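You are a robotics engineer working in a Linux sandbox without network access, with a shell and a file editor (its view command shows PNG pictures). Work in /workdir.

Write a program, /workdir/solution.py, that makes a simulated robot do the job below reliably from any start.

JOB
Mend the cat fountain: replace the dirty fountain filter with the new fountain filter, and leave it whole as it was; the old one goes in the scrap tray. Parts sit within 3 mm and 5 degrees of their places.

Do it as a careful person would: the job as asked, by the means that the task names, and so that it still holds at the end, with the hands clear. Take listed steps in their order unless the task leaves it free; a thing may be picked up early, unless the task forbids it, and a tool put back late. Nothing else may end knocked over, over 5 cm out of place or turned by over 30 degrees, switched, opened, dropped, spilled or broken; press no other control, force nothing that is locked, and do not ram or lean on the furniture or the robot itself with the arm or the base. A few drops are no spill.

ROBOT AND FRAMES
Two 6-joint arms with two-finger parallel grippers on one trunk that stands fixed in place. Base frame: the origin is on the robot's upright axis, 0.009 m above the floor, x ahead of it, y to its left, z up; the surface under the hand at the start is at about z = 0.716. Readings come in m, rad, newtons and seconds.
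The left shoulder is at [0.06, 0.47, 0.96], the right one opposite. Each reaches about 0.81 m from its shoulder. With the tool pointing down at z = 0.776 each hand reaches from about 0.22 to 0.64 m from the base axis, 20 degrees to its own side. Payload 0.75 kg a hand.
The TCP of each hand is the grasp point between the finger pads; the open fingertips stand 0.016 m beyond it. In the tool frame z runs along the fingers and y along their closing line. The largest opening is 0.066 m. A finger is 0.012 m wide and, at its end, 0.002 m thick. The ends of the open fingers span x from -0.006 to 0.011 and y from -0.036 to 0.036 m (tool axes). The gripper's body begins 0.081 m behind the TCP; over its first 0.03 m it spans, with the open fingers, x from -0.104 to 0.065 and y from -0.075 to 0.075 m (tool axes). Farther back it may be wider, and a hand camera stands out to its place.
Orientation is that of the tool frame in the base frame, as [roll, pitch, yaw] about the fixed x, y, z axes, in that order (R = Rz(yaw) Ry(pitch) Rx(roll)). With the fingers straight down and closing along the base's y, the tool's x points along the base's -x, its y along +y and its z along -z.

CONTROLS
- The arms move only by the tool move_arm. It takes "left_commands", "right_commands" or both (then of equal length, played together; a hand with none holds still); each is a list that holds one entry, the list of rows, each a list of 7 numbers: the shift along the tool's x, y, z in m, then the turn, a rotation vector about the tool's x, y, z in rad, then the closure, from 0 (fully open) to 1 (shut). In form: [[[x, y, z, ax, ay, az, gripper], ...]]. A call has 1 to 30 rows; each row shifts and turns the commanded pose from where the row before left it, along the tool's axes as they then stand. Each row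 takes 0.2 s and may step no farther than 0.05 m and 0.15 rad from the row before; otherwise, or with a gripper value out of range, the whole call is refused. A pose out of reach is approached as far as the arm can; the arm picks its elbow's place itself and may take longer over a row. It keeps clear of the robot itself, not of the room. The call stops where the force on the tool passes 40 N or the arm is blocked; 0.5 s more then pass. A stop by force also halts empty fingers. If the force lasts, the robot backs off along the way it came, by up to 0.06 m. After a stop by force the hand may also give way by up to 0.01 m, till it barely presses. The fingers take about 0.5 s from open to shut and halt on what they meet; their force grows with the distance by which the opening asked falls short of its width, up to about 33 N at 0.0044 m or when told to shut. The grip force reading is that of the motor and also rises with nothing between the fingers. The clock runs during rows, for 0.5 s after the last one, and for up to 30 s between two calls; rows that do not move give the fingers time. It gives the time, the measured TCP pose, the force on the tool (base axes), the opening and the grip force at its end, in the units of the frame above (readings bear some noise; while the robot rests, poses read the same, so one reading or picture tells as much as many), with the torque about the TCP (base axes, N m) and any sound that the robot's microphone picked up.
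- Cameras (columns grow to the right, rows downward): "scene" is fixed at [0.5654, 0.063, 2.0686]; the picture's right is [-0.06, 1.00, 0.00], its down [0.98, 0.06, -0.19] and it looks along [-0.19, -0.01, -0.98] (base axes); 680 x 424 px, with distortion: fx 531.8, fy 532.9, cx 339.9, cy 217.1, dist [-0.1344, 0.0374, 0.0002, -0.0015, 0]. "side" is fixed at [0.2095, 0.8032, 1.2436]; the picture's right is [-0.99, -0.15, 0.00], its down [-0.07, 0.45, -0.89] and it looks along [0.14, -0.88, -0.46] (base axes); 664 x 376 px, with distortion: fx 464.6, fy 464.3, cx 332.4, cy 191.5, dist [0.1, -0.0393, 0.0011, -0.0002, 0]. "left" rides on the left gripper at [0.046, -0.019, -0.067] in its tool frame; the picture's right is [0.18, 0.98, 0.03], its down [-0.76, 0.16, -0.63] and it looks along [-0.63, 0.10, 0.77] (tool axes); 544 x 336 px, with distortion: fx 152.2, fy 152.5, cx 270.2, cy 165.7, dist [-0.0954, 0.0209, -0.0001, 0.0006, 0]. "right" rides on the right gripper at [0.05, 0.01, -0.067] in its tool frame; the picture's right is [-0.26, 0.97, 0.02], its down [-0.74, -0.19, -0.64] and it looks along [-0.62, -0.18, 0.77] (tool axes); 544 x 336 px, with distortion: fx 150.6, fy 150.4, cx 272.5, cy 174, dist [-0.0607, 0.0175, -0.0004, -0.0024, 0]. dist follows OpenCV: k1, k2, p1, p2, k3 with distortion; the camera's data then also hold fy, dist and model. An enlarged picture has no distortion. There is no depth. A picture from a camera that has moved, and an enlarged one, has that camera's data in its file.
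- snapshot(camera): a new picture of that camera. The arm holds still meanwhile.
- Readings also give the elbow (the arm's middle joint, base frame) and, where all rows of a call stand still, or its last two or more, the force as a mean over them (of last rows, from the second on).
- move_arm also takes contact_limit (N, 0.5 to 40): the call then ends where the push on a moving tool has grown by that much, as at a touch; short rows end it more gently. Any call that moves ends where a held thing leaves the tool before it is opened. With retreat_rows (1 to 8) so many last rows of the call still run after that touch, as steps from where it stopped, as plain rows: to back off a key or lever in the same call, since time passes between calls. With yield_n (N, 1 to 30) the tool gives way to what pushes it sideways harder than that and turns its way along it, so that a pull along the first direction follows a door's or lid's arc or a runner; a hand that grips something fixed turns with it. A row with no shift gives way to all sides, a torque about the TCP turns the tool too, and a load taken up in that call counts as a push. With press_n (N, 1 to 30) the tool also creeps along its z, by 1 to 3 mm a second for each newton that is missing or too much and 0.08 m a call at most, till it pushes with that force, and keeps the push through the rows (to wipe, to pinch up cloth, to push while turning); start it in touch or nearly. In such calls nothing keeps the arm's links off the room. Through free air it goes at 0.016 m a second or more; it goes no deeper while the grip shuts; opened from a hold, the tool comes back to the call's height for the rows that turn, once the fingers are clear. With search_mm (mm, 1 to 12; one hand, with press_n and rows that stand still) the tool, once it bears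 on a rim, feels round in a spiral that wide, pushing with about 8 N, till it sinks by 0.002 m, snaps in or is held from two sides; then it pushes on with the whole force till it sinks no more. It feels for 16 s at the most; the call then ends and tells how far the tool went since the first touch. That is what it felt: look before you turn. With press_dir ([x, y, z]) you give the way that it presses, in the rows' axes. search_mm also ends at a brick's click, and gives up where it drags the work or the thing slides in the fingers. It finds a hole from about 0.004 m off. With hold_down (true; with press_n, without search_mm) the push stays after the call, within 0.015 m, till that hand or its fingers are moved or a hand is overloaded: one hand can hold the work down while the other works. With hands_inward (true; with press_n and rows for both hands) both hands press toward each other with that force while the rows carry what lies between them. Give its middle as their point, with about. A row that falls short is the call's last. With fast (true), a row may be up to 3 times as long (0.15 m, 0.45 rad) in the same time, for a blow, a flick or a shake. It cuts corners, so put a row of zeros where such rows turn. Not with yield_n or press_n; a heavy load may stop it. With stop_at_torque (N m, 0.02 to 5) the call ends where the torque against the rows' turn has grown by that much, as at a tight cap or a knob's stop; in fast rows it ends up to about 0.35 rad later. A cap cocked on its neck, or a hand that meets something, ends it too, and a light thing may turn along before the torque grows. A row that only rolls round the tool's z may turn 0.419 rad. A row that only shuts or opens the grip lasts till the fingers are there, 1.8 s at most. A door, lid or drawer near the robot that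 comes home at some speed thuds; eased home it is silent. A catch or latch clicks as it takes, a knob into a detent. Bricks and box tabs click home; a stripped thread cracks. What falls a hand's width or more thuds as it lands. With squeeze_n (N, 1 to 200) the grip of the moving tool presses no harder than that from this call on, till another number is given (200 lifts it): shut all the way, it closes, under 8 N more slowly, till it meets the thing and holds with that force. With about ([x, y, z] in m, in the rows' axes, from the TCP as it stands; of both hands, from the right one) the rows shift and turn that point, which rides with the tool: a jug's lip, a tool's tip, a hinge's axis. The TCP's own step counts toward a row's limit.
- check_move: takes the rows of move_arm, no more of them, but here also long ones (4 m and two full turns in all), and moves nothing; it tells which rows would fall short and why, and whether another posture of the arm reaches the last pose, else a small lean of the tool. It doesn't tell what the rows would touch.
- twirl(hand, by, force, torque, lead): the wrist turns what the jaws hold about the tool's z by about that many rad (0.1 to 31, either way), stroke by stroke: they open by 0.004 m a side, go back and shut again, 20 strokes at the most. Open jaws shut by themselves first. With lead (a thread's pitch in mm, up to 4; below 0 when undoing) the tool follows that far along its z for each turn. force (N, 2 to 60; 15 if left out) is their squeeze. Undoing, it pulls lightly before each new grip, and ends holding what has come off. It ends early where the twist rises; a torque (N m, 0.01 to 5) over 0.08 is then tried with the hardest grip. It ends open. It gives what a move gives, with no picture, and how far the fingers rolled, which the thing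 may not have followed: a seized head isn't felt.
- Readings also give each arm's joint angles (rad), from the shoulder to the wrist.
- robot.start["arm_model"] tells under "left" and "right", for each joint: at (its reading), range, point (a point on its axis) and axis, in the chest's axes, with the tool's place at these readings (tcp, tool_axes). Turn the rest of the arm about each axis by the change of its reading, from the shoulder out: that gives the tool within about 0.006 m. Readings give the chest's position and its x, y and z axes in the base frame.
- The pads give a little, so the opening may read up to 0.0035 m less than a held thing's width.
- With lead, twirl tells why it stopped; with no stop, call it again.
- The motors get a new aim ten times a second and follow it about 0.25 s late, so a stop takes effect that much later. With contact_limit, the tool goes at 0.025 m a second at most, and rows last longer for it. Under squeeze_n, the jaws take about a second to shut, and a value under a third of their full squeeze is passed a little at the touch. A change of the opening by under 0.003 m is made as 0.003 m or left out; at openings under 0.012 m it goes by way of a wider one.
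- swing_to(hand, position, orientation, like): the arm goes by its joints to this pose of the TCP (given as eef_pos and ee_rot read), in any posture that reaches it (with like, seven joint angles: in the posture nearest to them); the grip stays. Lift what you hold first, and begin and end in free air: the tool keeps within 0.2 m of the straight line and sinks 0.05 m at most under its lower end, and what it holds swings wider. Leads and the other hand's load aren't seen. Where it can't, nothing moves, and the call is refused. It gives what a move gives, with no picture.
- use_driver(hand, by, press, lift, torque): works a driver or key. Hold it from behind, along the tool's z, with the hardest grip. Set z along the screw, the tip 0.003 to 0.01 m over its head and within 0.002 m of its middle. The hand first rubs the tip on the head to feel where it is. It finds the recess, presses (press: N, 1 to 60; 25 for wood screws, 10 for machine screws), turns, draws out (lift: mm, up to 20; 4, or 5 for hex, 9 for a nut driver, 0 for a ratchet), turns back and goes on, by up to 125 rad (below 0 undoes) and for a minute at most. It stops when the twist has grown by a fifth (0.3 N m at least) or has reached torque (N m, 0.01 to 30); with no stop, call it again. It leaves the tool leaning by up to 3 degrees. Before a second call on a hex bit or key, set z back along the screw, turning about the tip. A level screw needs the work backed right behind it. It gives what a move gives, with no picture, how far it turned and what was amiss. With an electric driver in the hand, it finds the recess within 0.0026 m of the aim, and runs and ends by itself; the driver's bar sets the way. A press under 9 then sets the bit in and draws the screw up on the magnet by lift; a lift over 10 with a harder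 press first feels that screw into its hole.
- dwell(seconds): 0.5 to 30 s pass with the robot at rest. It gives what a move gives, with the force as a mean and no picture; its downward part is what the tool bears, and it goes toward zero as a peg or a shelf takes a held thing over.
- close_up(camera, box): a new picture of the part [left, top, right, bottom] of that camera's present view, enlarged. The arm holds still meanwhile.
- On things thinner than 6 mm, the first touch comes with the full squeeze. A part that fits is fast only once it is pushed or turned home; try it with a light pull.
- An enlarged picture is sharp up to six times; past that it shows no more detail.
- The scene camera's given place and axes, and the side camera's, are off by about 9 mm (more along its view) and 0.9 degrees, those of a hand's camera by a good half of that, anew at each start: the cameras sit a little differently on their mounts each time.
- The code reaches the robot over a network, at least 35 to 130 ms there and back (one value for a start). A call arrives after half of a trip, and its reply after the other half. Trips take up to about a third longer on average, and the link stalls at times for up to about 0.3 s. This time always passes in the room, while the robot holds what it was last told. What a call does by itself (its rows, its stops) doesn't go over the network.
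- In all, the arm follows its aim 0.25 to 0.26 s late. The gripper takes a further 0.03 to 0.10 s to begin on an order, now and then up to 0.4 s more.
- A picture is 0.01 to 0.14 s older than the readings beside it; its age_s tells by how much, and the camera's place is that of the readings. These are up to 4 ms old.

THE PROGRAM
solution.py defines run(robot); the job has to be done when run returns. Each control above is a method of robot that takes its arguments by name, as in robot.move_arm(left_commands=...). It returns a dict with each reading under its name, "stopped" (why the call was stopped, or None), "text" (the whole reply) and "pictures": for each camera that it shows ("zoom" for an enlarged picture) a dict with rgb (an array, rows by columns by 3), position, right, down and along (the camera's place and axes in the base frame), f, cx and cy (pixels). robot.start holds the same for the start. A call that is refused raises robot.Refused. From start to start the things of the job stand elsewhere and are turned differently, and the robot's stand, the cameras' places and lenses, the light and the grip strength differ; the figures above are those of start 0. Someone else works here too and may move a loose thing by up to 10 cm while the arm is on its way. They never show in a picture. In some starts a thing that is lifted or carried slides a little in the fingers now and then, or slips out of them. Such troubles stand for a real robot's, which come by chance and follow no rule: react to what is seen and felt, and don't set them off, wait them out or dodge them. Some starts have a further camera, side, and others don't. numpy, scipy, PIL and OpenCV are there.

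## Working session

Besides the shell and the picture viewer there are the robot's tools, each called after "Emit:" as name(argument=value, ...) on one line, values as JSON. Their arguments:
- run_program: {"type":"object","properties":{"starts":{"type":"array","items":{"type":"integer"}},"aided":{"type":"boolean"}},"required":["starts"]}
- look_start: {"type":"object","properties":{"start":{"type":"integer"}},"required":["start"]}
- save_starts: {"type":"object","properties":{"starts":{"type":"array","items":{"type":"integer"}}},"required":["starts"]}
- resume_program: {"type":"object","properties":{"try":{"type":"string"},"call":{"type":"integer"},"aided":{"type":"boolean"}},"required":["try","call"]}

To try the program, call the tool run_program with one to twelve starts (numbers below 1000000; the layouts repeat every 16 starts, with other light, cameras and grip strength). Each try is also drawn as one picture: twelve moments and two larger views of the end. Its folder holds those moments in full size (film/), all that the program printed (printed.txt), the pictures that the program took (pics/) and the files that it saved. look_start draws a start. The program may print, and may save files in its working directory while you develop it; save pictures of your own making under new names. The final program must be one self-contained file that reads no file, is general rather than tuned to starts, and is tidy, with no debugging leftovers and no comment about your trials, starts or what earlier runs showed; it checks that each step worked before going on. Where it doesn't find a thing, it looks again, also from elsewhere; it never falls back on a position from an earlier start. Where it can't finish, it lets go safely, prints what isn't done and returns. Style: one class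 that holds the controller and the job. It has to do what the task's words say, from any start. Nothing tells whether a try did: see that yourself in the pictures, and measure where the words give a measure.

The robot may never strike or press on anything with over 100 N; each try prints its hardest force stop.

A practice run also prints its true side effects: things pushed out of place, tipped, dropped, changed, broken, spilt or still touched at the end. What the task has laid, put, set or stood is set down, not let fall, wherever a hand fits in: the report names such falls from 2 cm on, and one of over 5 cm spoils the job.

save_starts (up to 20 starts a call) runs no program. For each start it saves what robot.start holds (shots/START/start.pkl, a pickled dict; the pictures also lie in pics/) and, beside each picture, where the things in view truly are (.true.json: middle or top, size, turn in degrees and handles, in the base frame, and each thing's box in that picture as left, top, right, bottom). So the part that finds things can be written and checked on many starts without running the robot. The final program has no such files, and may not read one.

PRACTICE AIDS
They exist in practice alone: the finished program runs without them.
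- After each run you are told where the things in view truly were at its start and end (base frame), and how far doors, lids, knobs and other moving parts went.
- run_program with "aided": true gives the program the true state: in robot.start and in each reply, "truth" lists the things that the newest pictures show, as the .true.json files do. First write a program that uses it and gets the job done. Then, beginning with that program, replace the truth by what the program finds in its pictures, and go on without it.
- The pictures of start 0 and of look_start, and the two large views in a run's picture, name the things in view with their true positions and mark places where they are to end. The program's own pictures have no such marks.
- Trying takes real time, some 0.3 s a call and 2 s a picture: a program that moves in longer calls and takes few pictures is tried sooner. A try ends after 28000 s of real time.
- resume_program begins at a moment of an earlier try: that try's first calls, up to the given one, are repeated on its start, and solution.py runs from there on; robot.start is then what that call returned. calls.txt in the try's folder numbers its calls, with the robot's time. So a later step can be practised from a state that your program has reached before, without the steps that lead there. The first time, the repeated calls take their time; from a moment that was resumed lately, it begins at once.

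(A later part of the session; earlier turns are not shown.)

```bash
cd /workdir && ls && wc -l src/*.py && cat src/00_head.py src/10_shapes.py
```

```text
an1.py
an10.py
an11.py
an12.py
an13.py
an14.py
an15.py
an16.py
an17.py
an18.py
an19.py
an2.py
an20.py
an21.py
an22.py
an23.py
an3.py
an4.py
an5.py
an6.py
an7.py
an8.py
an9.py
b.sh
base0.py
cal.py
cal1.py
cal2.py
cal3.py
cal4.py
crop.py
dev.py
drops.py
e1.py
e10.py
e11.py
e12.py
e13.py
e14.py
e15.py
e16.py
e17.py
e2.py
e3.py
e4.py
e5.py
e5h.py
e6.py
e7.py
e8.py
e9.py
ed.py
kin.py
lg.sh
mont.py
off.py
ov.sh
pics
plot.py
runs
shots
show.py
solution.py
src
src_v0
src_v1
src_v2
st.py
start0
tip2.py
tip3.py
tip4.py
tip_ev.txt
tips.pkl
tips.py
tipset.py
tipshow.py
v
whole.pkl
  145 src/00_head.py
   42 src/10_shapes.py
  208 src/20_motion.py
  267 src/30_vision.py
  188 src/40_plan.py
  491 src/50_job.py
 1341 total
"""Replace the filter of a cat fountain and put the fountain together again.

The flower spout and the cover are lifted off and parked on the table, the dirty
filter goes into the scrap tray, and the new filter, the cover and the spout go
onto the riser pipe.  Every grasp and every fit is steered by matching the outline
of the part to a picture of the hand's own camera.  Units are m, rad, N and s.
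"""
from contextlib import suppress
from functools import lru_cache
from types import SimpleNamespace as Record

import cv2
import numpy as np
from scipy import ndimage
from scipy.spatial.transform import Rotation

UP = np.array([0.0, 0.0, 1.0])
AROUND = np.array([[1, 0, 0], [0, 1, 0], [-1, 0, 0], [0, -1, 0]])
HANDS = ("left", "right")
JOINTS = [0, 1, 3, 4, 5, 6]             # the readings that belong to moving joints

# How an edge looks: any step, a thin line, or a step to one of these tints on its inner side.
ANY, RIDGE, BRIGHT, DARK, BLUE, RED, YELLOW, GREEN = range(8)
TINTS = np.array([[0, 0, 0], [0, 0, 0], [1, 1, 1], [-1, -1, -1], [-3, 1, 2], [2, -1, -1], [1, 1, -2], [-1, 2, -1]]) / 3

# The three straight edges that bound an open fingertip, in the tool frame.
FINGER_EDGES = 1e-3 * np.array([[[14.1, 44.44, -8.0], [9.19, 34.28, 16.0]],
                                [[9.2, 33.0, 16.0], [-0.2, 33.0, 16.0]],
                                [[-0.19, 32.11, 16.0], [-13.05, 35.62, -20.0]]])
FINGERTIPS = np.vstack([FINGER_EDGES, FINGER_EDGES[:, ::-1] * [1, -1, 1]])
FULL_OPENING = 0.066

# Points on the outside of a hand, from the fingers to the wrist, in the tool frame.
HAND = 1e-3 * np.array([(x, side * y, z) for side in (1, -1) for x, y, z in [
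    (4, 36, 12), (-15, 52, -30), (20, 52, -30), (0, 70, -60), (60, 25, -70), (65, 25, -105),
    (30, 75, -85), (-30, 75, -85), (30, 40, -85), (0, 75, -112), (-65, 22, -85),
    (-104, 22, -81), (-115, 22, -112), (35, 35, -150), (-35, 35, -150), (30, 30, -200), (-30, 30, -200)]])
PLATFORM_FRONT, PLATFORM_TOP = 0.17, 0.84   # the slab that carries both arms

# The map of the table.
CELL = 0.005
CELLS = np.moveaxis(np.mgrid[0:0.9:CELL, -0.8:0.8:CELL, 0:1][..., 0], 0, -1)
CRUISE = 0.175                              # height of an empty hand's ways over the table
LEANS = np.radians([0, 12, 24, 32, 38, 44, 50])
SIDES = np.radians(np.arange(10, 351, 10))  # where the fingers point, from straight away from the shoulder
PIPE_TOP = 0.107
UPRIGHT = 0.12                              # a thing that seems to lean by less stands level
ATTEMPTS = 8                                # for each step of the job

# The soft joints: lag in rad (at no reach, and per m of reach), stiffness in N m/rad.
SAG = 1e-3 * np.array([[0, 0, 7, 1, 1.5, 0], [0, 45, 0, 0, 0, 0]])
FRICTION = 1e-3 * np.array([[2.7, 7, 10, 3.5, 5, 3.5], [0, 26, 0, 0, 0, 0]])
STIFFNESS = np.array([160, 150, 230, 30, 30, 30])


def turn(vector):
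    """Rotation matrix of a rotation vector."""
    return cv2.Rodrigues(np.asarray(vector, float))[0]


def turn_vector(matrix):
    return Rotation.from_matrix(matrix).as_rotvec()


def unit(vector):
    return vector / (np.linalg.norm(vector, axis=-1, keepdims=True) + 1e-12)


def turn_onto(a, b):
    """The least rotation that takes direction a to direction b."""
    axis = np.cross(a, b)
    return turn(unit(axis) * np.arctan2(np.linalg.norm(axis), a @ b))


def heading(angle):
    """Level unit vector(s)."""
    return np.stack([np.cos(angle), np.sin(angle), np.zeros_like(angle)], -1)


def bearing(vector):
    return np.arctan2(vector[..., 1], vector[..., 0])


def easing(rows):
    """A column of shares from 0 to 1 with a gentle start and end."""
    shares = np.linspace(0, 1, int(rows) + 2)[:, None]
    return shares - 0.1 * np.sin(2 * np.pi * shares)


def apart(a, b):
    """Level distance."""
    return np.linalg.norm(np.asarray(a)[..., :2] - np.asarray(b)[..., :2], axis=-1)


def wrap(angle, period=2 * np.pi):
    return (angle + period / 2) % period - period / 2


def arc(radius, height, look, count, centre=(0, 0, 0), middle=0.0, span=2 * np.pi):
    """Outline rows (point, outward normal, look) along a level arc given in mm."""
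    normals = heading(middle + span * ((np.arange(count) + 0.5) / count - 0.5))
    points = 1e-3 * (np.asarray(centre) + radius * normals + height * UP)
    return np.column_stack([points, normals, np.full(count, look)])


def ring(radius, height):
    """Points on a level circle given in mm."""
    return arc(radius, height, ANY, 30)[:, :3]


def square(half, height, look, count):
    """Outline rows along the straight sides of a level square given in mm."""
    normals = np.repeat(heading(np.arange(4) * np.pi / 2), count, axis=0)
    along = np.tile(np.linspace(-0.8, 0.8, count), 4)[:, None] * np.cross(UP, normals)
    points = 1e-3 * (half * (normals + along) + height * UP)
    return np.column_stack([points, normals, np.full(4 * count, look)])


def shape(edges, discs, period=0.0, width=None):
    """Edges to look for, level rings (inner, outer, height in mm) that hide things,
    the turn after which it looks the same, and the opening of fingers that hold it."""
    rows = np.vstack(edges)
    return Record(points=rows[:, :3], normals=rows[:, 3:6], looks=rows[:, 6].astype(int),
                  discs=1e-3 * np.array(discs, float).reshape(-1, 3), period=period, width=width)


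def attitude(azimuth, lean):
    """Tool rotation(s) with the camera toward azimuth and the fingers leaning out that way."""
    lean = np.asarray(lean)[..., None]
    x = heading(azimuth) * np.cos(lean) + UP * np.sin(lean)
    z = heading(azimuth) * np.sin(lean) - UP * np.cos(lean)
    return np.stack([x, np.cross(z, x), z], -1)


def placed(points, pose):
    """Points of a body that stands at one or many poses."""
    return pose[0][..., None, :] + points @ np.swapaxes(pose[1], -1, -2)


def tilt_of(rotation):
    return np.arccos(np.clip(rotation[2, 2], -1, 1))


def yaw_of(rotation):
    return bearing(turn_onto(rotation[:, 2], UP) @ rotation[:, 0])


def cover_edges(z):
    return [arc(88, z + 8.4, ANY, 70), arc(83.3, z + 9.3, RIDGE, 70),
            arc(65.3, z + 9.6, RIDGE, 60), arc(49.3, z + 9.9, RIDGE, 50)]


def petal_edges(z):
    return [arc(8.7, z, BRIGHT, 11, 18.8 * heading(a), a, 2.2) for a in np.arange(8) * np.pi / 4]


def spout_edges(z):
    return petal_edges(z + 25.5) + [arc(10.5, z + 27.6, YELLOW, 36)]


def filter_edges(z):
    return [arc(43, z + 12.1, BRIGHT, 90), arc(16, z + 27, BRIGHT, 50)]


SPOUT = shape(spout_edges(0), [(0, 11, 4), (0, 11, 14), (0, 27.5, 25.5)], np.pi / 4, width=0.053)
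UPTURNED = shape(petal_edges(5) + [arc(10.3, 30, GREEN, 36), arc(4.5, 30, DARK, 16)],
                 [(0, 11, 20), (0, 11, 30), (0, 27.5, 5)], np.pi / 4, width=0.020)
COVER = shape(cover_edges(0) + [arc(20.75, 26, ANY, 40), arc(7.6, 26, ANY, 30)],
              [(7.8, 88, 8), (7.8, 21, 18), (7.8, 21, 26)], width=0.040)
FILTER = shape(filter_edges(0) + [arc(40.35, 12.1, DARK, 30), arc(7.7, 27, DARK, 30)],
               [(7.8, 43, 0), (7.8, 43, 12), (7.8, 16, 20), (7.8, 16, 27)], width=0.030)
TRAY = shape([square(65, 30, RED, 30)], [(60, 85, 30)], np.pi / 2)

# The fountain as it looks with three, two, one and none of its parts.
BASIN_EDGES = [arc(86, 75, BLUE, 70), arc(86, 75, BRIGHT, 50), arc(80.8, 75, DARK, 60), arc(81, 7.9, DARK, 50)]
BASIN_DISCS = [(80, 88, 75), (0, 36, 40), (0, 4.5, 106)] + [(0, 7, z) for z in (50, 60, 70, 80, 95)]
WHOLE = shape(cover_edges(69) + spout_edges(96), [(0, 21, 95), (0, 11, 108), (0, 27.5, 121.5)], np.pi / 4)
COVERED = shape(cover_edges(69) + [arc(20.75, 95, ANY, 40)], [(0, 21, 87), (0, 21, 95)])
FILLED = shape(BASIN_EDGES + filter_edges(40), [(0, 43, 52), (0, 16, 67)] + BASIN_DISCS)
EMPTY = shape(BASIN_EDGES + [arc(35.4, 40, ANY, 60), arc(7.2, 95, BRIGHT, 30)], BASIN_DISCS)

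# The ways in which a part may lie after a fall.
TILTS = [turn(0.3 * steps * heading(angle)) for steps, count in enumerate((1, 8, 14, 18))
         for angle in np.arange(count) * 2 * np.pi / count]


class FountainMender:
```

```bash
cd /workdir && cat src/20_motion.py
```

```text
    """Controller of both arms and the job that they do."""

    def __init__(self, robot):
        self.robot = robot
        self.readings = dict(robot.start)
        self.sounds = ""
        self.scene_shift = np.zeros(3)
        self.arms = {name: self.make_arm(name) for name in HANDS}
        self.make_things()

    # ------------------------------------------------------------------ kinematics

    def make_arm(self, name):
        start = self.robot.start
        model = start["arm_model"][name]
        shoulder, elbow, wrist = np.array(model["point"])[[1, 3, 5]]
        links = np.diff([shoulder, elbow, wrist, model["tcp"]], axis=0)
        arm = Record(name=name, shoulder=shoulder + start["chest position"], links=np.linalg.norm(links, axis=1),
                     mirror=np.array([1, -np.sign(shoulder[1]), 1]), limits=np.array(model["range"])[JOINTS],
                     crank=model["at"][3] - np.arccos(unit(links[0]) @ unit(links[1])),
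                     skew=np.eye(3),         # turns the tool as read into the tool as seen
                     trim=np.zeros((3, 6)),  # learnt lag of each joint, by its way of moving
                     closure=0.0, load=None, pressing=False)
        self.guess_aim(arm)
        position, rotation = self.read_pose(arm)
        camera = start["pictures"][name]
        arm.eye = rotation.T @ (np.array(camera["position"]) - position)
        arm.eye_axes = np.array([camera[key] for key in ("right", "down", "along")]) @ rotation
        return arm

    def other(self, arm):
        return self.arms["left" if arm.name == "right" else "right"]

    def read_pose(self, arm):
        return (np.array(self.readings[arm.name + "_eef_pos"]),
                Rotation.from_euler("xyz", self.readings[arm.name + "_ee_rot"]).as_matrix())

    def tool_pose(self, arm):
        position, rotation = self.read_pose(arm)
        return position, arm.skew @ rotation

    def joints(self, arm):
        return self.inverse(arm, *self.read_pose(arm))

    def opening(self, arm):
        return self.readings[arm.name + "_gripper_width"]

    def force(self, arm):
        return np.array(self.readings[arm.name + "_contact_force"])

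    @staticmethod
    def forward(arm, joints):
        """Tool position and rotation for one or many sets of joint angles."""
        waist, shoulder, elbow = joints[..., :3].T
        upper, fore = (Rotation.from_euler("ZY", np.stack([waist, shoulder + bend], -1)) for bend in (arm.crank, elbow))
        hand = fore * Rotation.from_euler("ZYZ", joints[..., 3:])
        position = sum(link.apply(length * UP) for link, length in zip((upper, fore, hand), arm.links))
        return arm.shoulder + position * arm.mirror, hand.as_matrix() * np.outer(arm.mirror, arm.mirror)

    @staticmethod
    def inverse(arm, position, rotation):
        """Joint angles for one or many poses; out of reach, those of the outstretched arm."""
        upper, fore, hand = arm.links
        x, y, z = ((position - hand * rotation[..., 2] - arm.shoulder) * arm.mirror).T
        bend = np.arccos(np.clip((x * x + y * y + z * z - upper ** 2 - fore ** 2) / (2 * upper * fore), -1, 1))
        slope = np.arctan2(np.hypot(x, y), z) - np.arctan2(fore * np.sin(bend), upper + fore * np.cos(bend))
        waist = np.arctan2(y, x)
        wrist = (Rotation.from_euler("ZY", np.stack([waist, slope + bend], -1)).inv()
                 * Rotation.from_matrix(rotation * np.outer(arm.mirror, arm.mirror)))
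        return np.stack([waist, slope - arm.crank, bend + arm.crank, *wrist.as_euler("ZYZ").T], -1)

    # ------------------------------------------------------------------ motion

    def guess_aim(self, arm):
        """At the start and after a stop, the command is what holds the arm where it is."""
        sag = SAG[0] + SAG[1] * apart(self.read_pose(arm)[0], arm.shoulder)
        arm.aim, arm.aim_known = self.forward(arm, self.joints(arm) - sag), False

    def send(self, arm, poses):
        """Command the tool through poses."""
        rows, trail = [], [arm.aim]
        for position, rotation in poses:
            start, axes = trail[-1]
            shift, twist = position - start, turn_vector(axes.T @ rotation)
            pieces = int(max(np.linalg.norm(shift) / 0.048, np.linalg.norm(twist) / 0.145)) + 1
            for k in range(1, pieces + 1):
                rows.append([float(v) for v in (*(trail[-1][1].T @ shift / pieces), *(twist / pieces), arm.closure)])
                trail.append((start + shift * k / pieces, axes @ turn(twist * k / pieces)))
        for first in range(0, len(rows), 30):
            self.readings.update(self.robot.move_arm(**{arm.name + "_commands": [rows[first:first + 30]]}))
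            self.sounds += "".join(line for line in self.readings["text"].splitlines() if line.startswith("heard"))
            arm.aim, trouble = trail[min(first + 30, len(rows))], self.readings["stopped"]
            if trouble:
                for either in self.arms.values():
                    self.guess_aim(either)
            if arm.load and self.opening(arm) < 0.6 * arm.load.form.width:
                trouble = f"the {arm.load.name} slipped out of the fingers"
                self.unload(arm)
            if trouble:
                raise RuntimeError(trouble)

    def follow(self, arm, path, push=None):
        """Lead the joints along a path, each by its sag and its friction.

        In free air (push is None) the remaining lag is learnt.  Otherwise the soft
        joints are wound up so far that the tool ends up exerting the force push."""
        ways = (np.sign(np.gradient(path, axis=0)) * (np.ptp(path, axis=0) > 0.0008)).astype(int)
        lever = apart(self.forward(arm, path)[0], arm.shoulder)[:, None]
        lead = np.zeros(6)
        if push is not None:
            slopes = (self.forward(arm, path[-1] + 1e-5 * np.eye(6))[0] - self.forward(arm, path[-1])[0]) / 1e-5
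            lead = slopes @ push / STIFFNESS
            ways = np.where(np.abs(lead) > 0.003, np.sign(lead), ways).astype(int)
        lag = SAG[0] + SAG[1] * lever - ways * (FRICTION[0] + FRICTION[1] * lever) + arm.trim[ways, np.arange(6)]
        commands = path - lag + lead
        if lead.any():
            commands = np.linspace(self.inverse(arm, *arm.aim), commands[-1], len(path) + 3)[1:]
        self.send(arm, zip(*self.forward(arm, commands)))
        miss = np.abs(ways[-1]) * wrap(self.joints(arm) - path[-1])
        if push is None and arm.aim_known:
            arm.trim[ways[-1], np.arange(6)] += 0.7 * np.clip(miss, -0.006, 0.006)
            arm.trim = np.clip(arm.trim, -0.025, 0.025)
        elif push is None:
            arm.aim = self.forward(arm, commands[-1] + np.clip(miss, -0.02, 0.02))

    def move(self, arm, position, rotation=None, speed=0.12, push=None):
        """Go directly to a pose; long level ways curve round the shoulder."""
        start, axes = self.read_pose(arm)
        goal = axes if rotation is None else arm.skew.T @ rotation
        swing = (bearing(position - arm.shoulder) - bearing(start - arm.shoulder)) * UP
        shift = turn(-swing) @ (position - arm.shoulder) - (start - arm.shoulder)
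        twist = turn_vector(axes.T @ turn(-swing) @ goal)
        shares = easing(max(np.linalg.norm(position - start) / (0.2 * speed), np.linalg.norm(twist) / 0.09))
        swings, twists = (Rotation.from_rotvec(shares * vector).as_matrix() for vector in (swing, twist))
        places = arm.shoulder + np.einsum("nij,nj->ni", swings, start - arm.shoulder + shares * shift)
        path = np.unwrap(self.inverse(arm, places, swings @ axes @ twists), axis=0)
        if self.strain(arm, path[1:]).max() == np.inf:
            raise RuntimeError(f"the {arm.name} hand cannot reach {np.round(position, 2)}")
        self.follow(arm, self.arched(arm, path) if apart(position, start) > 0.06 else path, push)

    def arched(self, arm, path):
        """Raise the middle of a path until the hand and its load pass over the clutter."""
        poses = self.forward(arm, path)
        points = placed(np.vstack([HAND, placed(arm.load.radius * AROUND, arm.hold)]) if arm.load else HAND, poses)
        lack = 0.025 - self.clearance(self.table + self.clutter, points, 0.07).min()
        from_ends = np.minimum(apart(points, points[0]).max(1), apart(points, points[-1]).max(1))
        rises = np.clip(lack, 0, 1.5 * from_ends)
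        return path - np.outer(rises / apart(poses[0], arm.shoulder), np.eye(6)[1])

    def arrive(self, arm, position, rotation, speed=0.06):
        """Come down to a pose with a short run-up of every joint, so that friction acts the same each time."""
        goal, above = (self.inverse(arm, position + rise * UP, arm.skew.T @ rotation) for rise in (0, 0.008))
        run_up = np.where(goal < above - 0.0005, -1, 1) * np.maximum(np.abs(goal - above), 0.008)
        place, axes = self.forward(arm, goal - run_up)
        self.move(arm, place, arm.skew @ axes, speed)
        self.follow(arm, goal - run_up * (1 - easing(2)))

    def sink(self, arm, depth, step=0.003):
        """Go on downward in steps; True as soon as the hand meets something."""
        heights = [self.read_pose(arm)[0][2]]
        for count in range(1, round(depth / step) + 1):
            self.send(arm, [(arm.aim[0] - share * step * UP, arm.aim[1]) for share in (0.5, 1)])
            heights.append(self.read_pose(arm)[0][2])
            if heights[-2] - heights[-1] < 0.4 * step and heights[0] - heights[-1] < count * step - 0.003:
                return True
        return False

    @staticmethod
    def strain(arm, joints):
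        """Cost of postures near joint limits, the outstretched arm or the straight wrist."""
        margin = np.minimum(joints - arm.limits[:, 0], arm.limits[:, 1] - joints).min(-1)
        margins = np.stack([margin, 0.5 * (joints[..., 2] - arm.crank - 0.33), 0.6 * joints[..., 4]], -1)
        return np.where(margins.min(-1) > 0.02, np.sum((0.15 / np.maximum(margins, 0.02)) ** 3, -1), np.inf)

    def set_jaws(self, arm, opening):
        arm.closure = float(np.clip(1 - opening / FULL_OPENING, 0, 1))
        self.send(arm, [arm.aim] * 2)

    def travel(self, arm, position, rotation):
        """Take the empty hand up, and in an arc over everything to a pose at cruising height or more."""
        start = self.read_pose(arm)[0]
        if start[2] < self.table + CRUISE - 0.01:
            self.move(arm, np.r_[start[:2], self.table + CRUISE])
        first = self.joints(arm)
        change = self.inverse(arm, position, rotation) - first
        shares = easing(np.abs(change / [0.08, 0.08, 0.1, 0.14, 0.14, 0.14]).max())
        path = first + shares * change
        path[:, 1] -= min(0.25, 0.2 * np.abs(change).max()) * np.sin(np.pi * shares[:, 0])
        self.follow(arm, self.arched(arm, path))
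        self.fix_aim(arm)

    def fix_aim(self, arm):
        """Rows only add to the command, and so do their errors; a swing to the spot sets it outright."""
        with suppress(self.robot.Refused):
            self.readings.update(self.robot.swing_to(
                hand=arm.name, position=arm.aim[0].tolist(), like=self.readings[arm.name + "_joint angles"],
                orientation=Rotation.from_matrix(arm.aim[1]).as_euler("xyz").tolist()))
            arm.aim_known = True

    def park(self, arm):
        """Take a hand out of the way, to where its camera overlooks its side of the table."""
        position = arm.shoulder + [0.21, -0.05, 0.12] * arm.mirror
        if np.linalg.norm(self.read_pose(arm)[0] - position) > 0.03 or not arm.aim_known:
            self.travel(arm, position, attitude(np.pi + 1.2 * arm.mirror[1], 0))

    def park_both(self):
        for arm in self.arms.values():
            self.park(arm)
```

```bash
cd /workdir && cat src/50_job.py
```

```text
    # ------------------------------------------------------------------ finding the things

    def lookouts(self, thing):
        """Ever new views in which to seek a thing, each with the middle and the radius of the search."""
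        self.park_both()
        if thing.pose:
            centre = np.r_[thing.pose[0][:2], self.table]
            yield self.look("scene", centre + (0.14 + thing.radius) * AROUND), centre, 0.14
        yield self.look("scene"), np.array([0.42, 0, self.table]), 0.55
        for arm in self.arms.values():
            for side in (0.25, 0.05):
                centre = arm.mirror * [0.42, -side, self.table]
                azimuth = bearing(arm.shoulder - centre)
                self.travel(arm, centre + 0.1 * heading(azimuth) + 0.25 * UP, attitude(azimuth, 0))
                yield self.look(arm.name), centre, 0.22
            self.park(arm)

    def find(self, thing):
        """Seek a thing from above, then from the hands.  A part that was seen before may have tumbled."""
        forms = [SPOUT, UPTURNED] if thing is self.spout else [self.form_of(thing)]
        tumbled = thing.pose and any(thing is part for part in self.parts)
        attitudes, rises, tilt = (TILTS, (0, 0.07), 0.1) if tumbled else (TILTS[:1], (0,), 0.02)
        for view, centre, radius in self.lookouts(thing):
            for origin, rotation in self.search(view, forms[0], centre, radius, attitudes, rises, 3):
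                near = self.look(view.camera, placed(forms[0].points * [1.6, 1.6, 1], (origin, rotation)))
                axis, ray = rotation[:, 2], unit(view.place - origin)
                mirrored = 2 * (axis @ ray) * ray - axis  # a ring looks alike at two tilts
                poses = [(origin, turn_onto(axis, other) @ rotation) for other in ([UP, axis, mirrored] if tumbled else [UP])]
                for form in forms:
                    fit = max((self.match(near, form, pose, 0.025, 0.03, tilt) for pose in poses),
                              key=lambda fit: fit.support - 0.1 * tilt_of(fit.pose[1]))
                    if fit.support > 0.6 and fit.share > 0.4 and self.has_its_colour(near, thing, fit):
                        self.note_place(thing, view.place, fit)
                        return True
        return False

    def has_its_colour(self, view, thing, fit):
        def colour(radius, height):
            return 1 + np.median(self.sample(view.rgb, self.project(view, placed(ring(radius, height), fit.pose))), 0)

        if thing is self.spout:  # its stem is green and its heart yellow
            red, green, _ = colour(7, 30)
            return red / green < 0.8 and tilt_of(fit.pose[1]) < 0.5 if fit.form is UPTURNED else 0.8 < red / green < 1.5
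        if fit.form is FILTER and not self.cover.on_pipe:  # a dirty fleece is browner and darker than its hub
            red, _, blue = colour(32, 12) / colour(12, 26)
            return (blue * blue / red < 0.68) == (thing is self.dirty)
        return True

    def note_place(self, thing, camera, fit):
        """Take a pose seen from afar for what it nearly is: upright, on the table or on the pipe."""
        def at_height(height):
            return camera + (origin - camera) * (height - camera[2]) / (origin - camera)[2]

        origin, rotation = fit.pose
        if not self.basin.pose:
            self.table = origin[2]
        if thing is self.spout:
            thing.form = fit.form
        level = tilt_of(rotation) < UPRIGHT
        if level:
            rotation = self.upright(thing, rotation)
        raised = thing.form.discs[0, 1] * np.sin(tilt_of(rotation))
        if thing is self.cover and level and origin[2] > self.table + 0.045:
            thing.on_pipe = True
        elif thing is self.basin or apart(origin, self.basin.pose[0]) > self.basin.radius:
            origin = at_height(self.table + raised)
        elif level and fit.form is not UPTURNED:
            seat = self.seat_of(thing)[0]
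            thing.on_pipe = apart(at_height(seat[2]), seat) < 0.012 and origin[2] < seat[2] + 0.045
        thing.pose = origin, rotation

    def upright(self, thing, rotation):
        """The upright attitude nearest to a thing's last one that looks like rotation."""
        yaw, period = yaw_of(thing.pose[1]) if thing.pose else 0.0, self.form_of(thing).period
        return turn(UP * (yaw + wrap(yaw_of(rotation) - yaw, period) if period else yaw))

    def survey(self, stray=None):
        """Find all things anew, among them a part that may have gone astray, and map the table."""
        if stray:
            stray.pose, stray.on_pipe = self.pose_of(stray), False
        for thing in self.things:
            if not thing.on_pipe and not self.find(thing) and (thing is stray or not thing.pose):
                raise RuntimeError(f"the {thing.name} is nowhere to be seen")
        self.park_both()
        views = [self.look(camera) for camera in ("scene", *HANDS)]
        self.map_table(views)
        if not self.scene_shift.any():
            self.calibrate_scene()
            views[0].place += self.scene_shift
            self.map_table(views)

    def calibrate_scene(self):
        """Correct the scene camera's place by where a hand's camera sees the fountain."""
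        plan, origin = self.plan(self.spout, None), self.basin.pose[0]
        self.hover(plan.arm, *self.grip_pose(self.spout, self.seat_of(self.spout), plan.azimuth, plan.lean))
        self.observe(plan.arm, self.basin, 0.06)
        self.scene_shift, self.table = self.basin.pose[0] - origin, self.basin.pose[0][2]
        for thing in (self.fresh, self.tray):
            thing.pose = thing.pose[0] + self.scene_shift, thing.pose[1]

    def observe(self, arm, thing, radius=0.0, tilt=0.04, support=0.55):
        """Measure a thing, and what the hand holds, with the hand's camera.

        An upright thing also tells by how much the hand truly leans."""
        thing = self.basin if thing.on_pipe else thing
        form = self.form_of(thing)
        view = self.look_past_load(arm, placed(form.points, thing.pose) + (radius + 0.008) * AROUND[:, None])
        fit = self.match(view, form, thing.pose, radius, max(0.008, 0.4 * radius), tilt)
        if fit.support < support:
            raise RuntimeError(f"the {thing.name} is not seen as it should be")
        origin, rotation = fit.pose
        level = turn_onto(rotation[:, 2], UP)
        if tilt_of(thing.pose[1]) < UPRIGHT and tilt_of(level @ arm.skew) < 0.17:
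            position = self.tool_pose(arm)[0]
            arm.skew = level @ arm.skew
            origin, rotation = position + level @ (origin - position), self.upright(thing, rotation)
        thing.pose = origin, rotation

    def load_pose(self, arm):
        position, rotation = self.tool_pose(arm)
        return position + rotation @ arm.hold[0], rotation @ arm.hold[1]

    def note_hold(self, arm, pose):
        position, rotation = self.tool_pose(arm)
        arm.hold = rotation.T @ (pose[0] - position), rotation.T @ pose[1]

    def unload(self, arm):
        arm.load.pose, arm.load = self.load_pose(arm), None

    def look_past_load(self, arm, clouds=()):
        """A view that holds the clouds of points and the load, whose seat in the fingers it measures."""
        if not arm.load:
            return self.look(arm.name, np.vstack(clouds))
        outline = placed(arm.load.form.points * [1.15, 1.15, 1], self.load_pose(arm))
        view = self.look(arm.name, np.vstack([*clouds, outline]))
        self.track_load(arm, view)
        return view

    def track_load(self, arm, view):
        """Follow the load where it slides or swings between the fingers."""
        form, pose = arm.load.form, self.load_pose(arm)
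        fit = self.fit(view, form, pose, [0.002] * 3 + [0.05, 0.05, 0.05 if form.period else 0.001], 0.006)
        if fit.support < 0.75:
            grip = pose[0] + arm.load.grip * pose[1][:, 2]
            swings = [turn(angle * self.tool_pose(arm)[1][:, 1]) for angle in (0, -0.2, 0.2, -0.4, 0.4)]
            fits = [self.match(view, form, (grip + swing @ (pose[0] - grip), swing @ pose[1]), 0.01, 0.005, 0.06)
                    for swing in swings]
            fit = max(fit, *fits, key=lambda fit: fit.support)
        if fit.support > 0.5:
            self.note_hold(arm, fit.pose)
        view.screens.append((form, self.load_pose(arm)))

    def observe_tip(self, arm):
        """Correct the fountain's place by the tip of its pipe, if that shows in the bore of the load."""
        pose = self.load_pose(arm)
        hub = placed(ring(12, 26), pose)
        view = self.look(arm.name, hub)
        view.screens.append((arm.load.form, pose))
        ray = hub.mean(0) - view.place
        centre = view.place + ray * (self.basin.pose[0][2] + PIPE_TOP - view.place[2]) / ray[2]
        tip, likelihood = self.dark_disc(view, centre, hub)
        view.tip = tip, likelihood  # DEV
        if likelihood > 0.55:
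            self.basin.pose = tip - PIPE_TOP * UP, self.basin.pose[1]
        return likelihood > 0.55

    # ------------------------------------------------------------------ handling parts

    @staticmethod
    def grip_pose(part, pose, azimuth, lean):
        origin, axis = pose[0], pose[1][:, 2]
        rotation = turn_onto(UP, axis) @ attitude(azimuth, lean)
        return origin + part.grip * axis - rotation @ part.pad, rotation

    def tool_for(self, arm, origin, azimuth):
        """The tool pose at which the load stands upright at origin."""
        rotation = self.tool_pose(arm)[1]
        rotation = turn_onto(rotation @ arm.hold[1][:, 2], UP) @ rotation
        rotation = turn((azimuth - bearing(np.cross(UP, rotation[:, 1]))) * UP) @ rotation
        return origin - rotation @ arm.hold[0], rotation

    def hover(self, arm, position, rotation):
        self.travel(arm, np.r_[position[:2], self.table + CRUISE], rotation)

    def steer(self, arm, go, goal, look, tolerance):
        """go() to goal() and look(), again and again until the hand is there."""
        for count in range(6):
            go(arm, *goal(), 0.06)
            look()
            miss = self.tool_pose(arm)[0] - goal()[0]
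            if apart(miss, (0, 0)) < tolerance and abs(miss[2]) < max(tolerance, 0.002):
                return
            if count > 2 and np.linalg.norm(miss) > tolerance + 0.004:
                raise RuntimeError(f"the {arm.name} hand does not get to its place")

    def hold_down(self, arm, other_pose):
        """Press the fountain onto the table with the fingertips."""
        offset, rotation = self.plan_hold(arm, placed(HAND, other_pose))
        seen = self.basin.pose
        self.set_jaws(arm, 0.05)
        self.hover(arm, self.basin.pose[0] + 1.8 * offset, rotation)
        self.observe(arm, self.basin, 0.025)
        for height in (0.03, 0.008):
            self.arrive(arm, self.basin.pose[0] + offset + (self.basin.height + height) * UP, rotation)
            self.observe(arm, self.basin)
        if not self.sink(arm, 0.03, 0.006):
            raise RuntimeError("the fingers do not meet the cover")
        self.move(arm, self.tool_pose(arm)[0], rotation, 0.03, push=-15 * UP)
        arm.pressing, self.basin.pose = True, seen

    def let_up(self, arm):
        position, rotation = self.tool_pose(arm)
        arm.pressing = False
        self.move(arm, position, rotation, push=-3 * UP)
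        self.move(arm, position + 0.03 * UP - 0.05 * rotation[:, 2], rotation, 0.06)

    def pull_off(self, arm):
        """Pull ever harder on the spout until it is free of the pipe."""
        position, rotation = self.tool_pose(arm)
        self.sounds = ""
        for force in (4, 7, 10, 13, 16, 20, 24, 28):
            self.move(arm, position, rotation, push=force * UP)
            if "pop" in self.sounds or self.tool_pose(arm)[0][2] > position[2] + 0.008:
                break
        if "pop" not in self.sounds:
            view = self.look(arm.name, placed(WHOLE.points, self.basin.pose))
            cover, spout = (self.match(view, part.form, self.seat_of(part), 0.01, 0.01, 0.04).pose[0][2] - part.seat
                            for part in (self.cover, self.spout))
            if spout < cover + 0.004:
                self.move(arm, position, rotation, push=UP)
                raise RuntimeError("the spout does not come off")
        arm.load, self.spout.on_pipe = self.spout, False
        self.move(arm, position + 0.03 * UP, rotation, 0.05)

    def take(self, part, plan):
        arm, helper = plan.arm, self.other(plan.arm)
        tight = part is self.spout and part.on_pipe

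        def goal(height=0.0):
            pose = self.pose_of(part)
            position, rotation = self.grip_pose(part, pose, plan.azimuth, plan.lean)
            return position + height * pose[1][:, 2], rotation

        self.hover(arm, *goal())
        self.observe(arm, part, 0.03)
        if tight:
            self.hold_down(helper, goal())
        self.steer(arm, self.move, lambda: goal(0.03), lambda: self.observe(arm, part, 0.015), 0.008)
        self.steer(arm, self.move, goal, lambda: self.observe(arm, part), 0.0018)
        self.set_jaws(arm, 0)
        if abs(self.opening(arm) - part.form.width) > 0.004:
            raise RuntimeError(f"the fingers missed the {part.name}")
        self.note_hold(arm, self.pose_of(part))
        arm.hold[0][1] -= arm.hold[0][1] + part.grip * arm.hold[1][1, 2]
        if tight:
            self.pull_off(arm)
            self.let_up(helper)
            self.park(helper)
        arm.load, part.on_pipe = part, False

    def carry(self, arm, plan):
        """Lift the load higher than the pipe and take it, upright, over its goal."""
        height = self.table + PIPE_TOP + 0.026
        position, rotation = self.tool_pose(arm)

        def lifted():
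            origin, axes = self.load_pose(arm)
            lift = height + arm.load.radius * np.sin(tilt_of(axes)) - origin[2]
            return np.r_[position[:2], self.tool_pose(arm)[0][2] + lift], rotation

        self.steer(arm, self.move, lifted, lambda: self.look_past_load(arm), 0.006)
        self.move(arm, *self.tool_for(arm, np.r_[plan.goal[0][:2], height], plan.end_azimuth))
        self.look_past_load(arm)

    def release(self, arm):
        self.move(arm, self.tool_pose(arm)[0] - 0.001 * UP, None, push=np.zeros(3))
        self.set_jaws(arm, FULL_OPENING)
        self.move(arm, self.tool_pose(arm)[0] + 0.04 * UP, None, 0.05)

    def set_down(self, arm, plan):
        """Stand the load on the table or in the tray."""
        part, place = arm.load, plan.goal[0]
        self.move(arm, *self.tool_for(arm, place + 0.05 * UP, plan.end_azimuth), 0.08)
        self.look_past_load(arm)
        self.arrive(arm, *self.tool_for(arm, place + 0.036 * UP, plan.end_azimuth))
        landed = self.sink(arm, 0.024, 0.008) or self.sink(arm, 0.036)
        self.say('LANDED', (self.load_pose(arm)[0] - place) * 1e3)  # DEV
        if not landed or self.load_pose(arm)[0][2] > place[2] + 0.018:
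            self.bare[apart(CELLS, place) < part.radius] = False
            raise RuntimeError(f"the place for the {part.name} is not free")
        self.unload(arm)
        self.release(arm)
        self.observe(arm, part, 0.01)
        if tilt_of(part.pose[1]) > UPRIGHT:
            raise RuntimeError(f"the {part.name} does not stand level")

    def turn_over(self, part):
        """Lay the upturned spout on its side, from where it can be taken by its petals."""
        plan = self.plan(part, None)
        arm = plan.arm
        self.take(part, plan)
        self.carry(arm, plan)
        rotations = attitude(SIDES, -1.0)
        positions = plan.goal[0] + 0.045 * UP - rotations @ part.pad
        best = self.rate(arm, positions, rotations, self.relief()).argmin()
        self.hover(arm, positions[best], rotations[best])
        self.arrive(arm, positions[best], rotations[best])
        self.sink(arm, 0.03)
        self.unload(arm)
        self.release(arm)

    def off_seat(self, arm):
        return self.load_pose(arm)[0] - self.seat_of(arm.load)[0]

    def aim_at_pipe(self, arm):
        """Measure the fountain by all that the load leaves in sight."""
        if arm.load is self.spout:
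            self.observe(arm, self.basin, tilt=0.03, support=0.45)
            return True
        self.look_past_load(arm)
        return self.observe_tip(arm)

    def seek_pipe(self, arm, height, azimuth):
        """Move the load about over the fountain until the pipe is made out."""
        for count in range(12):
            aside = 0.004 * count ** 0.5 * heading(2.4 * count)
            self.arrive(arm, *self.tool_for(arm, self.basin.pose[0] + aside + height * UP, azimuth))
            if self.aim_at_pipe(arm):
                return
        raise RuntimeError(f"the pipe is not seen through the {arm.load.name}")

    def thread(self, arm, azimuth):
        """Lower the load over the pipe.  Where it catches on top of it, lift it and aim anew."""
        part, correction = arm.load, np.zeros(3)
        mouth = PIPE_TOP - (0.006 if part is self.cover else 0.0)
        if part is not self.cover:
            self.observe(arm, self.basin, 0.015, 0.01, 0.45)
        self.seek_pipe(arm, mouth + 0.007, azimuth)
        for attempt in range(14):
            aside = 0.0005 * attempt ** 0.5 * heading(2.4 * attempt)
            offset = correction + aside + (mouth + 0.004) * UP
            self.steer(arm, self.arrive, lambda: self.tool_for(arm, self.basin.pose[0] + offset, azimuth),
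                       lambda: self.aim_at_pipe(arm), 0.0006)
            caught = self.sink(arm, 0.012)
            if part is not self.spout and not self.observe_tip(arm) and caught:
                break
            self.say('IN', self.off_seat(arm) * 1e3, aside * 1e3)  # DEV
            correction[:2] += np.clip(0.6 * (aside - self.off_seat(arm))[:2], -0.001, 0.001)
            if not caught:
                self.sink(arm, self.off_seat(arm)[2] + 0.02)
            self.say('HEIGHT', self.off_seat(arm) * 1e3)  # DEV
            if self.off_seat(arm)[2] < min(0.6 * (mouth - part.seat), 0.01) or "snap" in self.sounds:
                return
            rise = mouth + 0.006 - part.seat - self.off_seat(arm)[2]
            self.move(arm, self.tool_pose(arm)[0] + rise * UP, None, 0.04, push=np.zeros(3))
        raise RuntimeError(f"the {part.name} does not go onto the pipe")

    def leave_on_pipe(self, arm):
        """Press the load home if it is the spout, let go, and see that the fountain looks right."""
        part = arm.load
        self.basin.pose = self.basin.pose[0] + self.off_seat(arm) * [1, 1, 0], self.basin.pose[1]
        self.unload(arm)
        part.on_pipe = True
        if part is self.spout:
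            position, rotation = self.tool_pose(arm)
            for force in (4, 8, 12, 16, 20, 24):
                if "snap" not in self.sounds:
                    self.move(arm, position, rotation, push=-force * UP)
            self.move(arm, self.tool_pose(arm)[0], rotation, push=-UP)
        self.release(arm)
        self.observe(arm, self.basin, 0.015, support=0.65)
        if part is self.spout and "snap" not in self.sounds:
            raise RuntimeError("the spout did not snap home")

    def settle_cover(self, plan, height, skew):
        """While the cover's lip rides on the rim of the basin, lift the cover a little and turn it."""
        arm, limit, plan.azimuth = plan.arm, 0.006, plan.end_azimuth
        for angle in (0.09, -0.09, -0.18, 0.18, 0.0, None):
            proud = self.basin.pose[0][2] - height + self.cover.radius * tilt_of(arm.skew @ skew.T)
            self.say('PROUD %.1f' % (proud * 1e3))  # DEV
            if proud < limit:
                return
            if angle is None:
                raise RuntimeError("the cover does not lie flat")
            self.take(self.cover, plan)
            arm.skew, limit, plan.azimuth = skew, max(limit, proud - 0.0075), plan.end_azimuth + angle
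            self.move(arm, self.tool_pose(arm)[0] + 0.008 * UP, None, 0.03, push=np.zeros(3))
            self.arrive(arm, *self.tool_for(arm, self.load_pose(arm)[0] - 0.004 * UP, plan.azimuth))
            self.sink(arm, 0.027)
            self.leave_on_pipe(arm)

    def put_on(self, arm, plan):
        part, self.sounds = arm.load, ""
        if part.form.period:  # it may have turned as the fingers closed
            plan.end_azimuth += wrap(yaw_of(plan.goal[1]) - yaw_of(self.load_pose(arm)[1]), part.form.period)
        self.thread(arm, plan.end_azimuth)
        height, skew = self.basin.pose[0][2], arm.skew
        self.leave_on_pipe(arm)
        if part is self.cover:
            self.settle_cover(plan, height, skew)

    def transfer(self, part, target):
        """Take a part to the fountain, to the tray, or (None) to a free place on the table."""
        plan = self.plan(part, target)
        arm = plan.arm
        part.failed.append(plan)  # until it has worked
        self.park(self.other(arm))
        self.set_jaws(arm, FULL_OPENING)
        if target:  # the load will hide it, so it is measured with the empty hand
            self.hover(arm, *self.grip_pose(part, plan.goal, plan.end_azimuth, plan.lean))
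            self.observe(arm, target, 0.03)
            plan.goal = self.goal_of(part, target)
        skew = arm.skew
        if part.on_pipe:
            part.taken_by = plan
        self.take(part, plan)
        if target:
            arm.skew = skew
        self.carry(arm, plan)
        (self.put_on if target is self.basin else self.set_down)(arm, plan)
        if target is self.tray:
            self.observe(arm, self.tray, 0.02)
            if np.abs((part.pose[0] - self.tray.pose[0]) @ self.tray.pose[1]).max() > 0.022:
                raise RuntimeError("the dirty filter is not in the tray")
        part.failed.clear()

    # ------------------------------------------------------------------ the job

    def let_go(self):
        """Set down what is still held, and take both hands away."""
        for arm in sorted(self.arms.values(), key=lambda arm: (bool(arm.load), not arm.pressing)):
            arm.trim *= 0.3
            if arm.pressing:
                self.let_up(arm)
            if arm.load:
                arm.load.pose = self.load_pose(arm)
                plan = self.plan(arm.load, None)
                self.carry(arm, plan)
                self.set_down(arm, plan)
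            self.set_jaws(arm, FULL_OPENING)
            self.park(arm)

    def prepare(self, again):
        if again:
            self.let_go()
        for arm in self.arms.values():
            self.calibrate_eye(arm)
        self.survey()

    def lies_handy(self, part, target):
        """Whether a part stands on the table, and one hand easily takes it from there to its target."""
        origin, rotation = part.pose
        with suppress(RuntimeError):
            return tilt_of(rotation) < UPRIGHT and origin[2] < self.table + 0.015 and self.plan(part, target).cost < 15
        return False

    def step(self, part, target, again):
        """One step of the job; after a mishap, from wherever the things have got to."""
        if again:
            self.let_go()
            self.survey(part)
            if part.form is UPTURNED:
                self.turn_over(part)
                raise RuntimeError(f"the {part.name} lay upside down")
            if target and not part.on_pipe and not self.lies_handy(part, target):
                self.transfer(part, None)
        self.transfer(part, target)

    def succeeds(self, action, *arguments):
        try:
            action(*arguments)
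            return True
        except (RuntimeError, self.robot.Refused) as mishap:
            print(f"Mishap: {mishap}.")
            self.say('MISHAP', mishap)  # DEV
            return False

    def mend(self):
        steps = [("find the things", self.prepare),
                 ("take off the spout", self.step, self.spout, None),
                 ("take off the cover", self.step, self.cover, None),
                 ("put the dirty filter in the tray", self.step, self.dirty, self.tray),
                 ("put in the new filter", self.step, self.fresh, self.basin),
                 ("put the cover back", self.step, self.cover, self.basin),
                 ("put the spout back", self.step, self.spout, self.basin)]
        while steps and any(self.succeeds(*steps[0][1:], attempt > 0) for attempt in range(ATTEMPTS)):
            del steps[0]
        if not any(self.succeeds(self.let_go) for _ in range(ATTEMPTS)):
            steps.append(("take the hands away",))
        print("Not done: " + ", ".join(step[0] for step in steps) + "." if steps else "The fountain is mended.")
```

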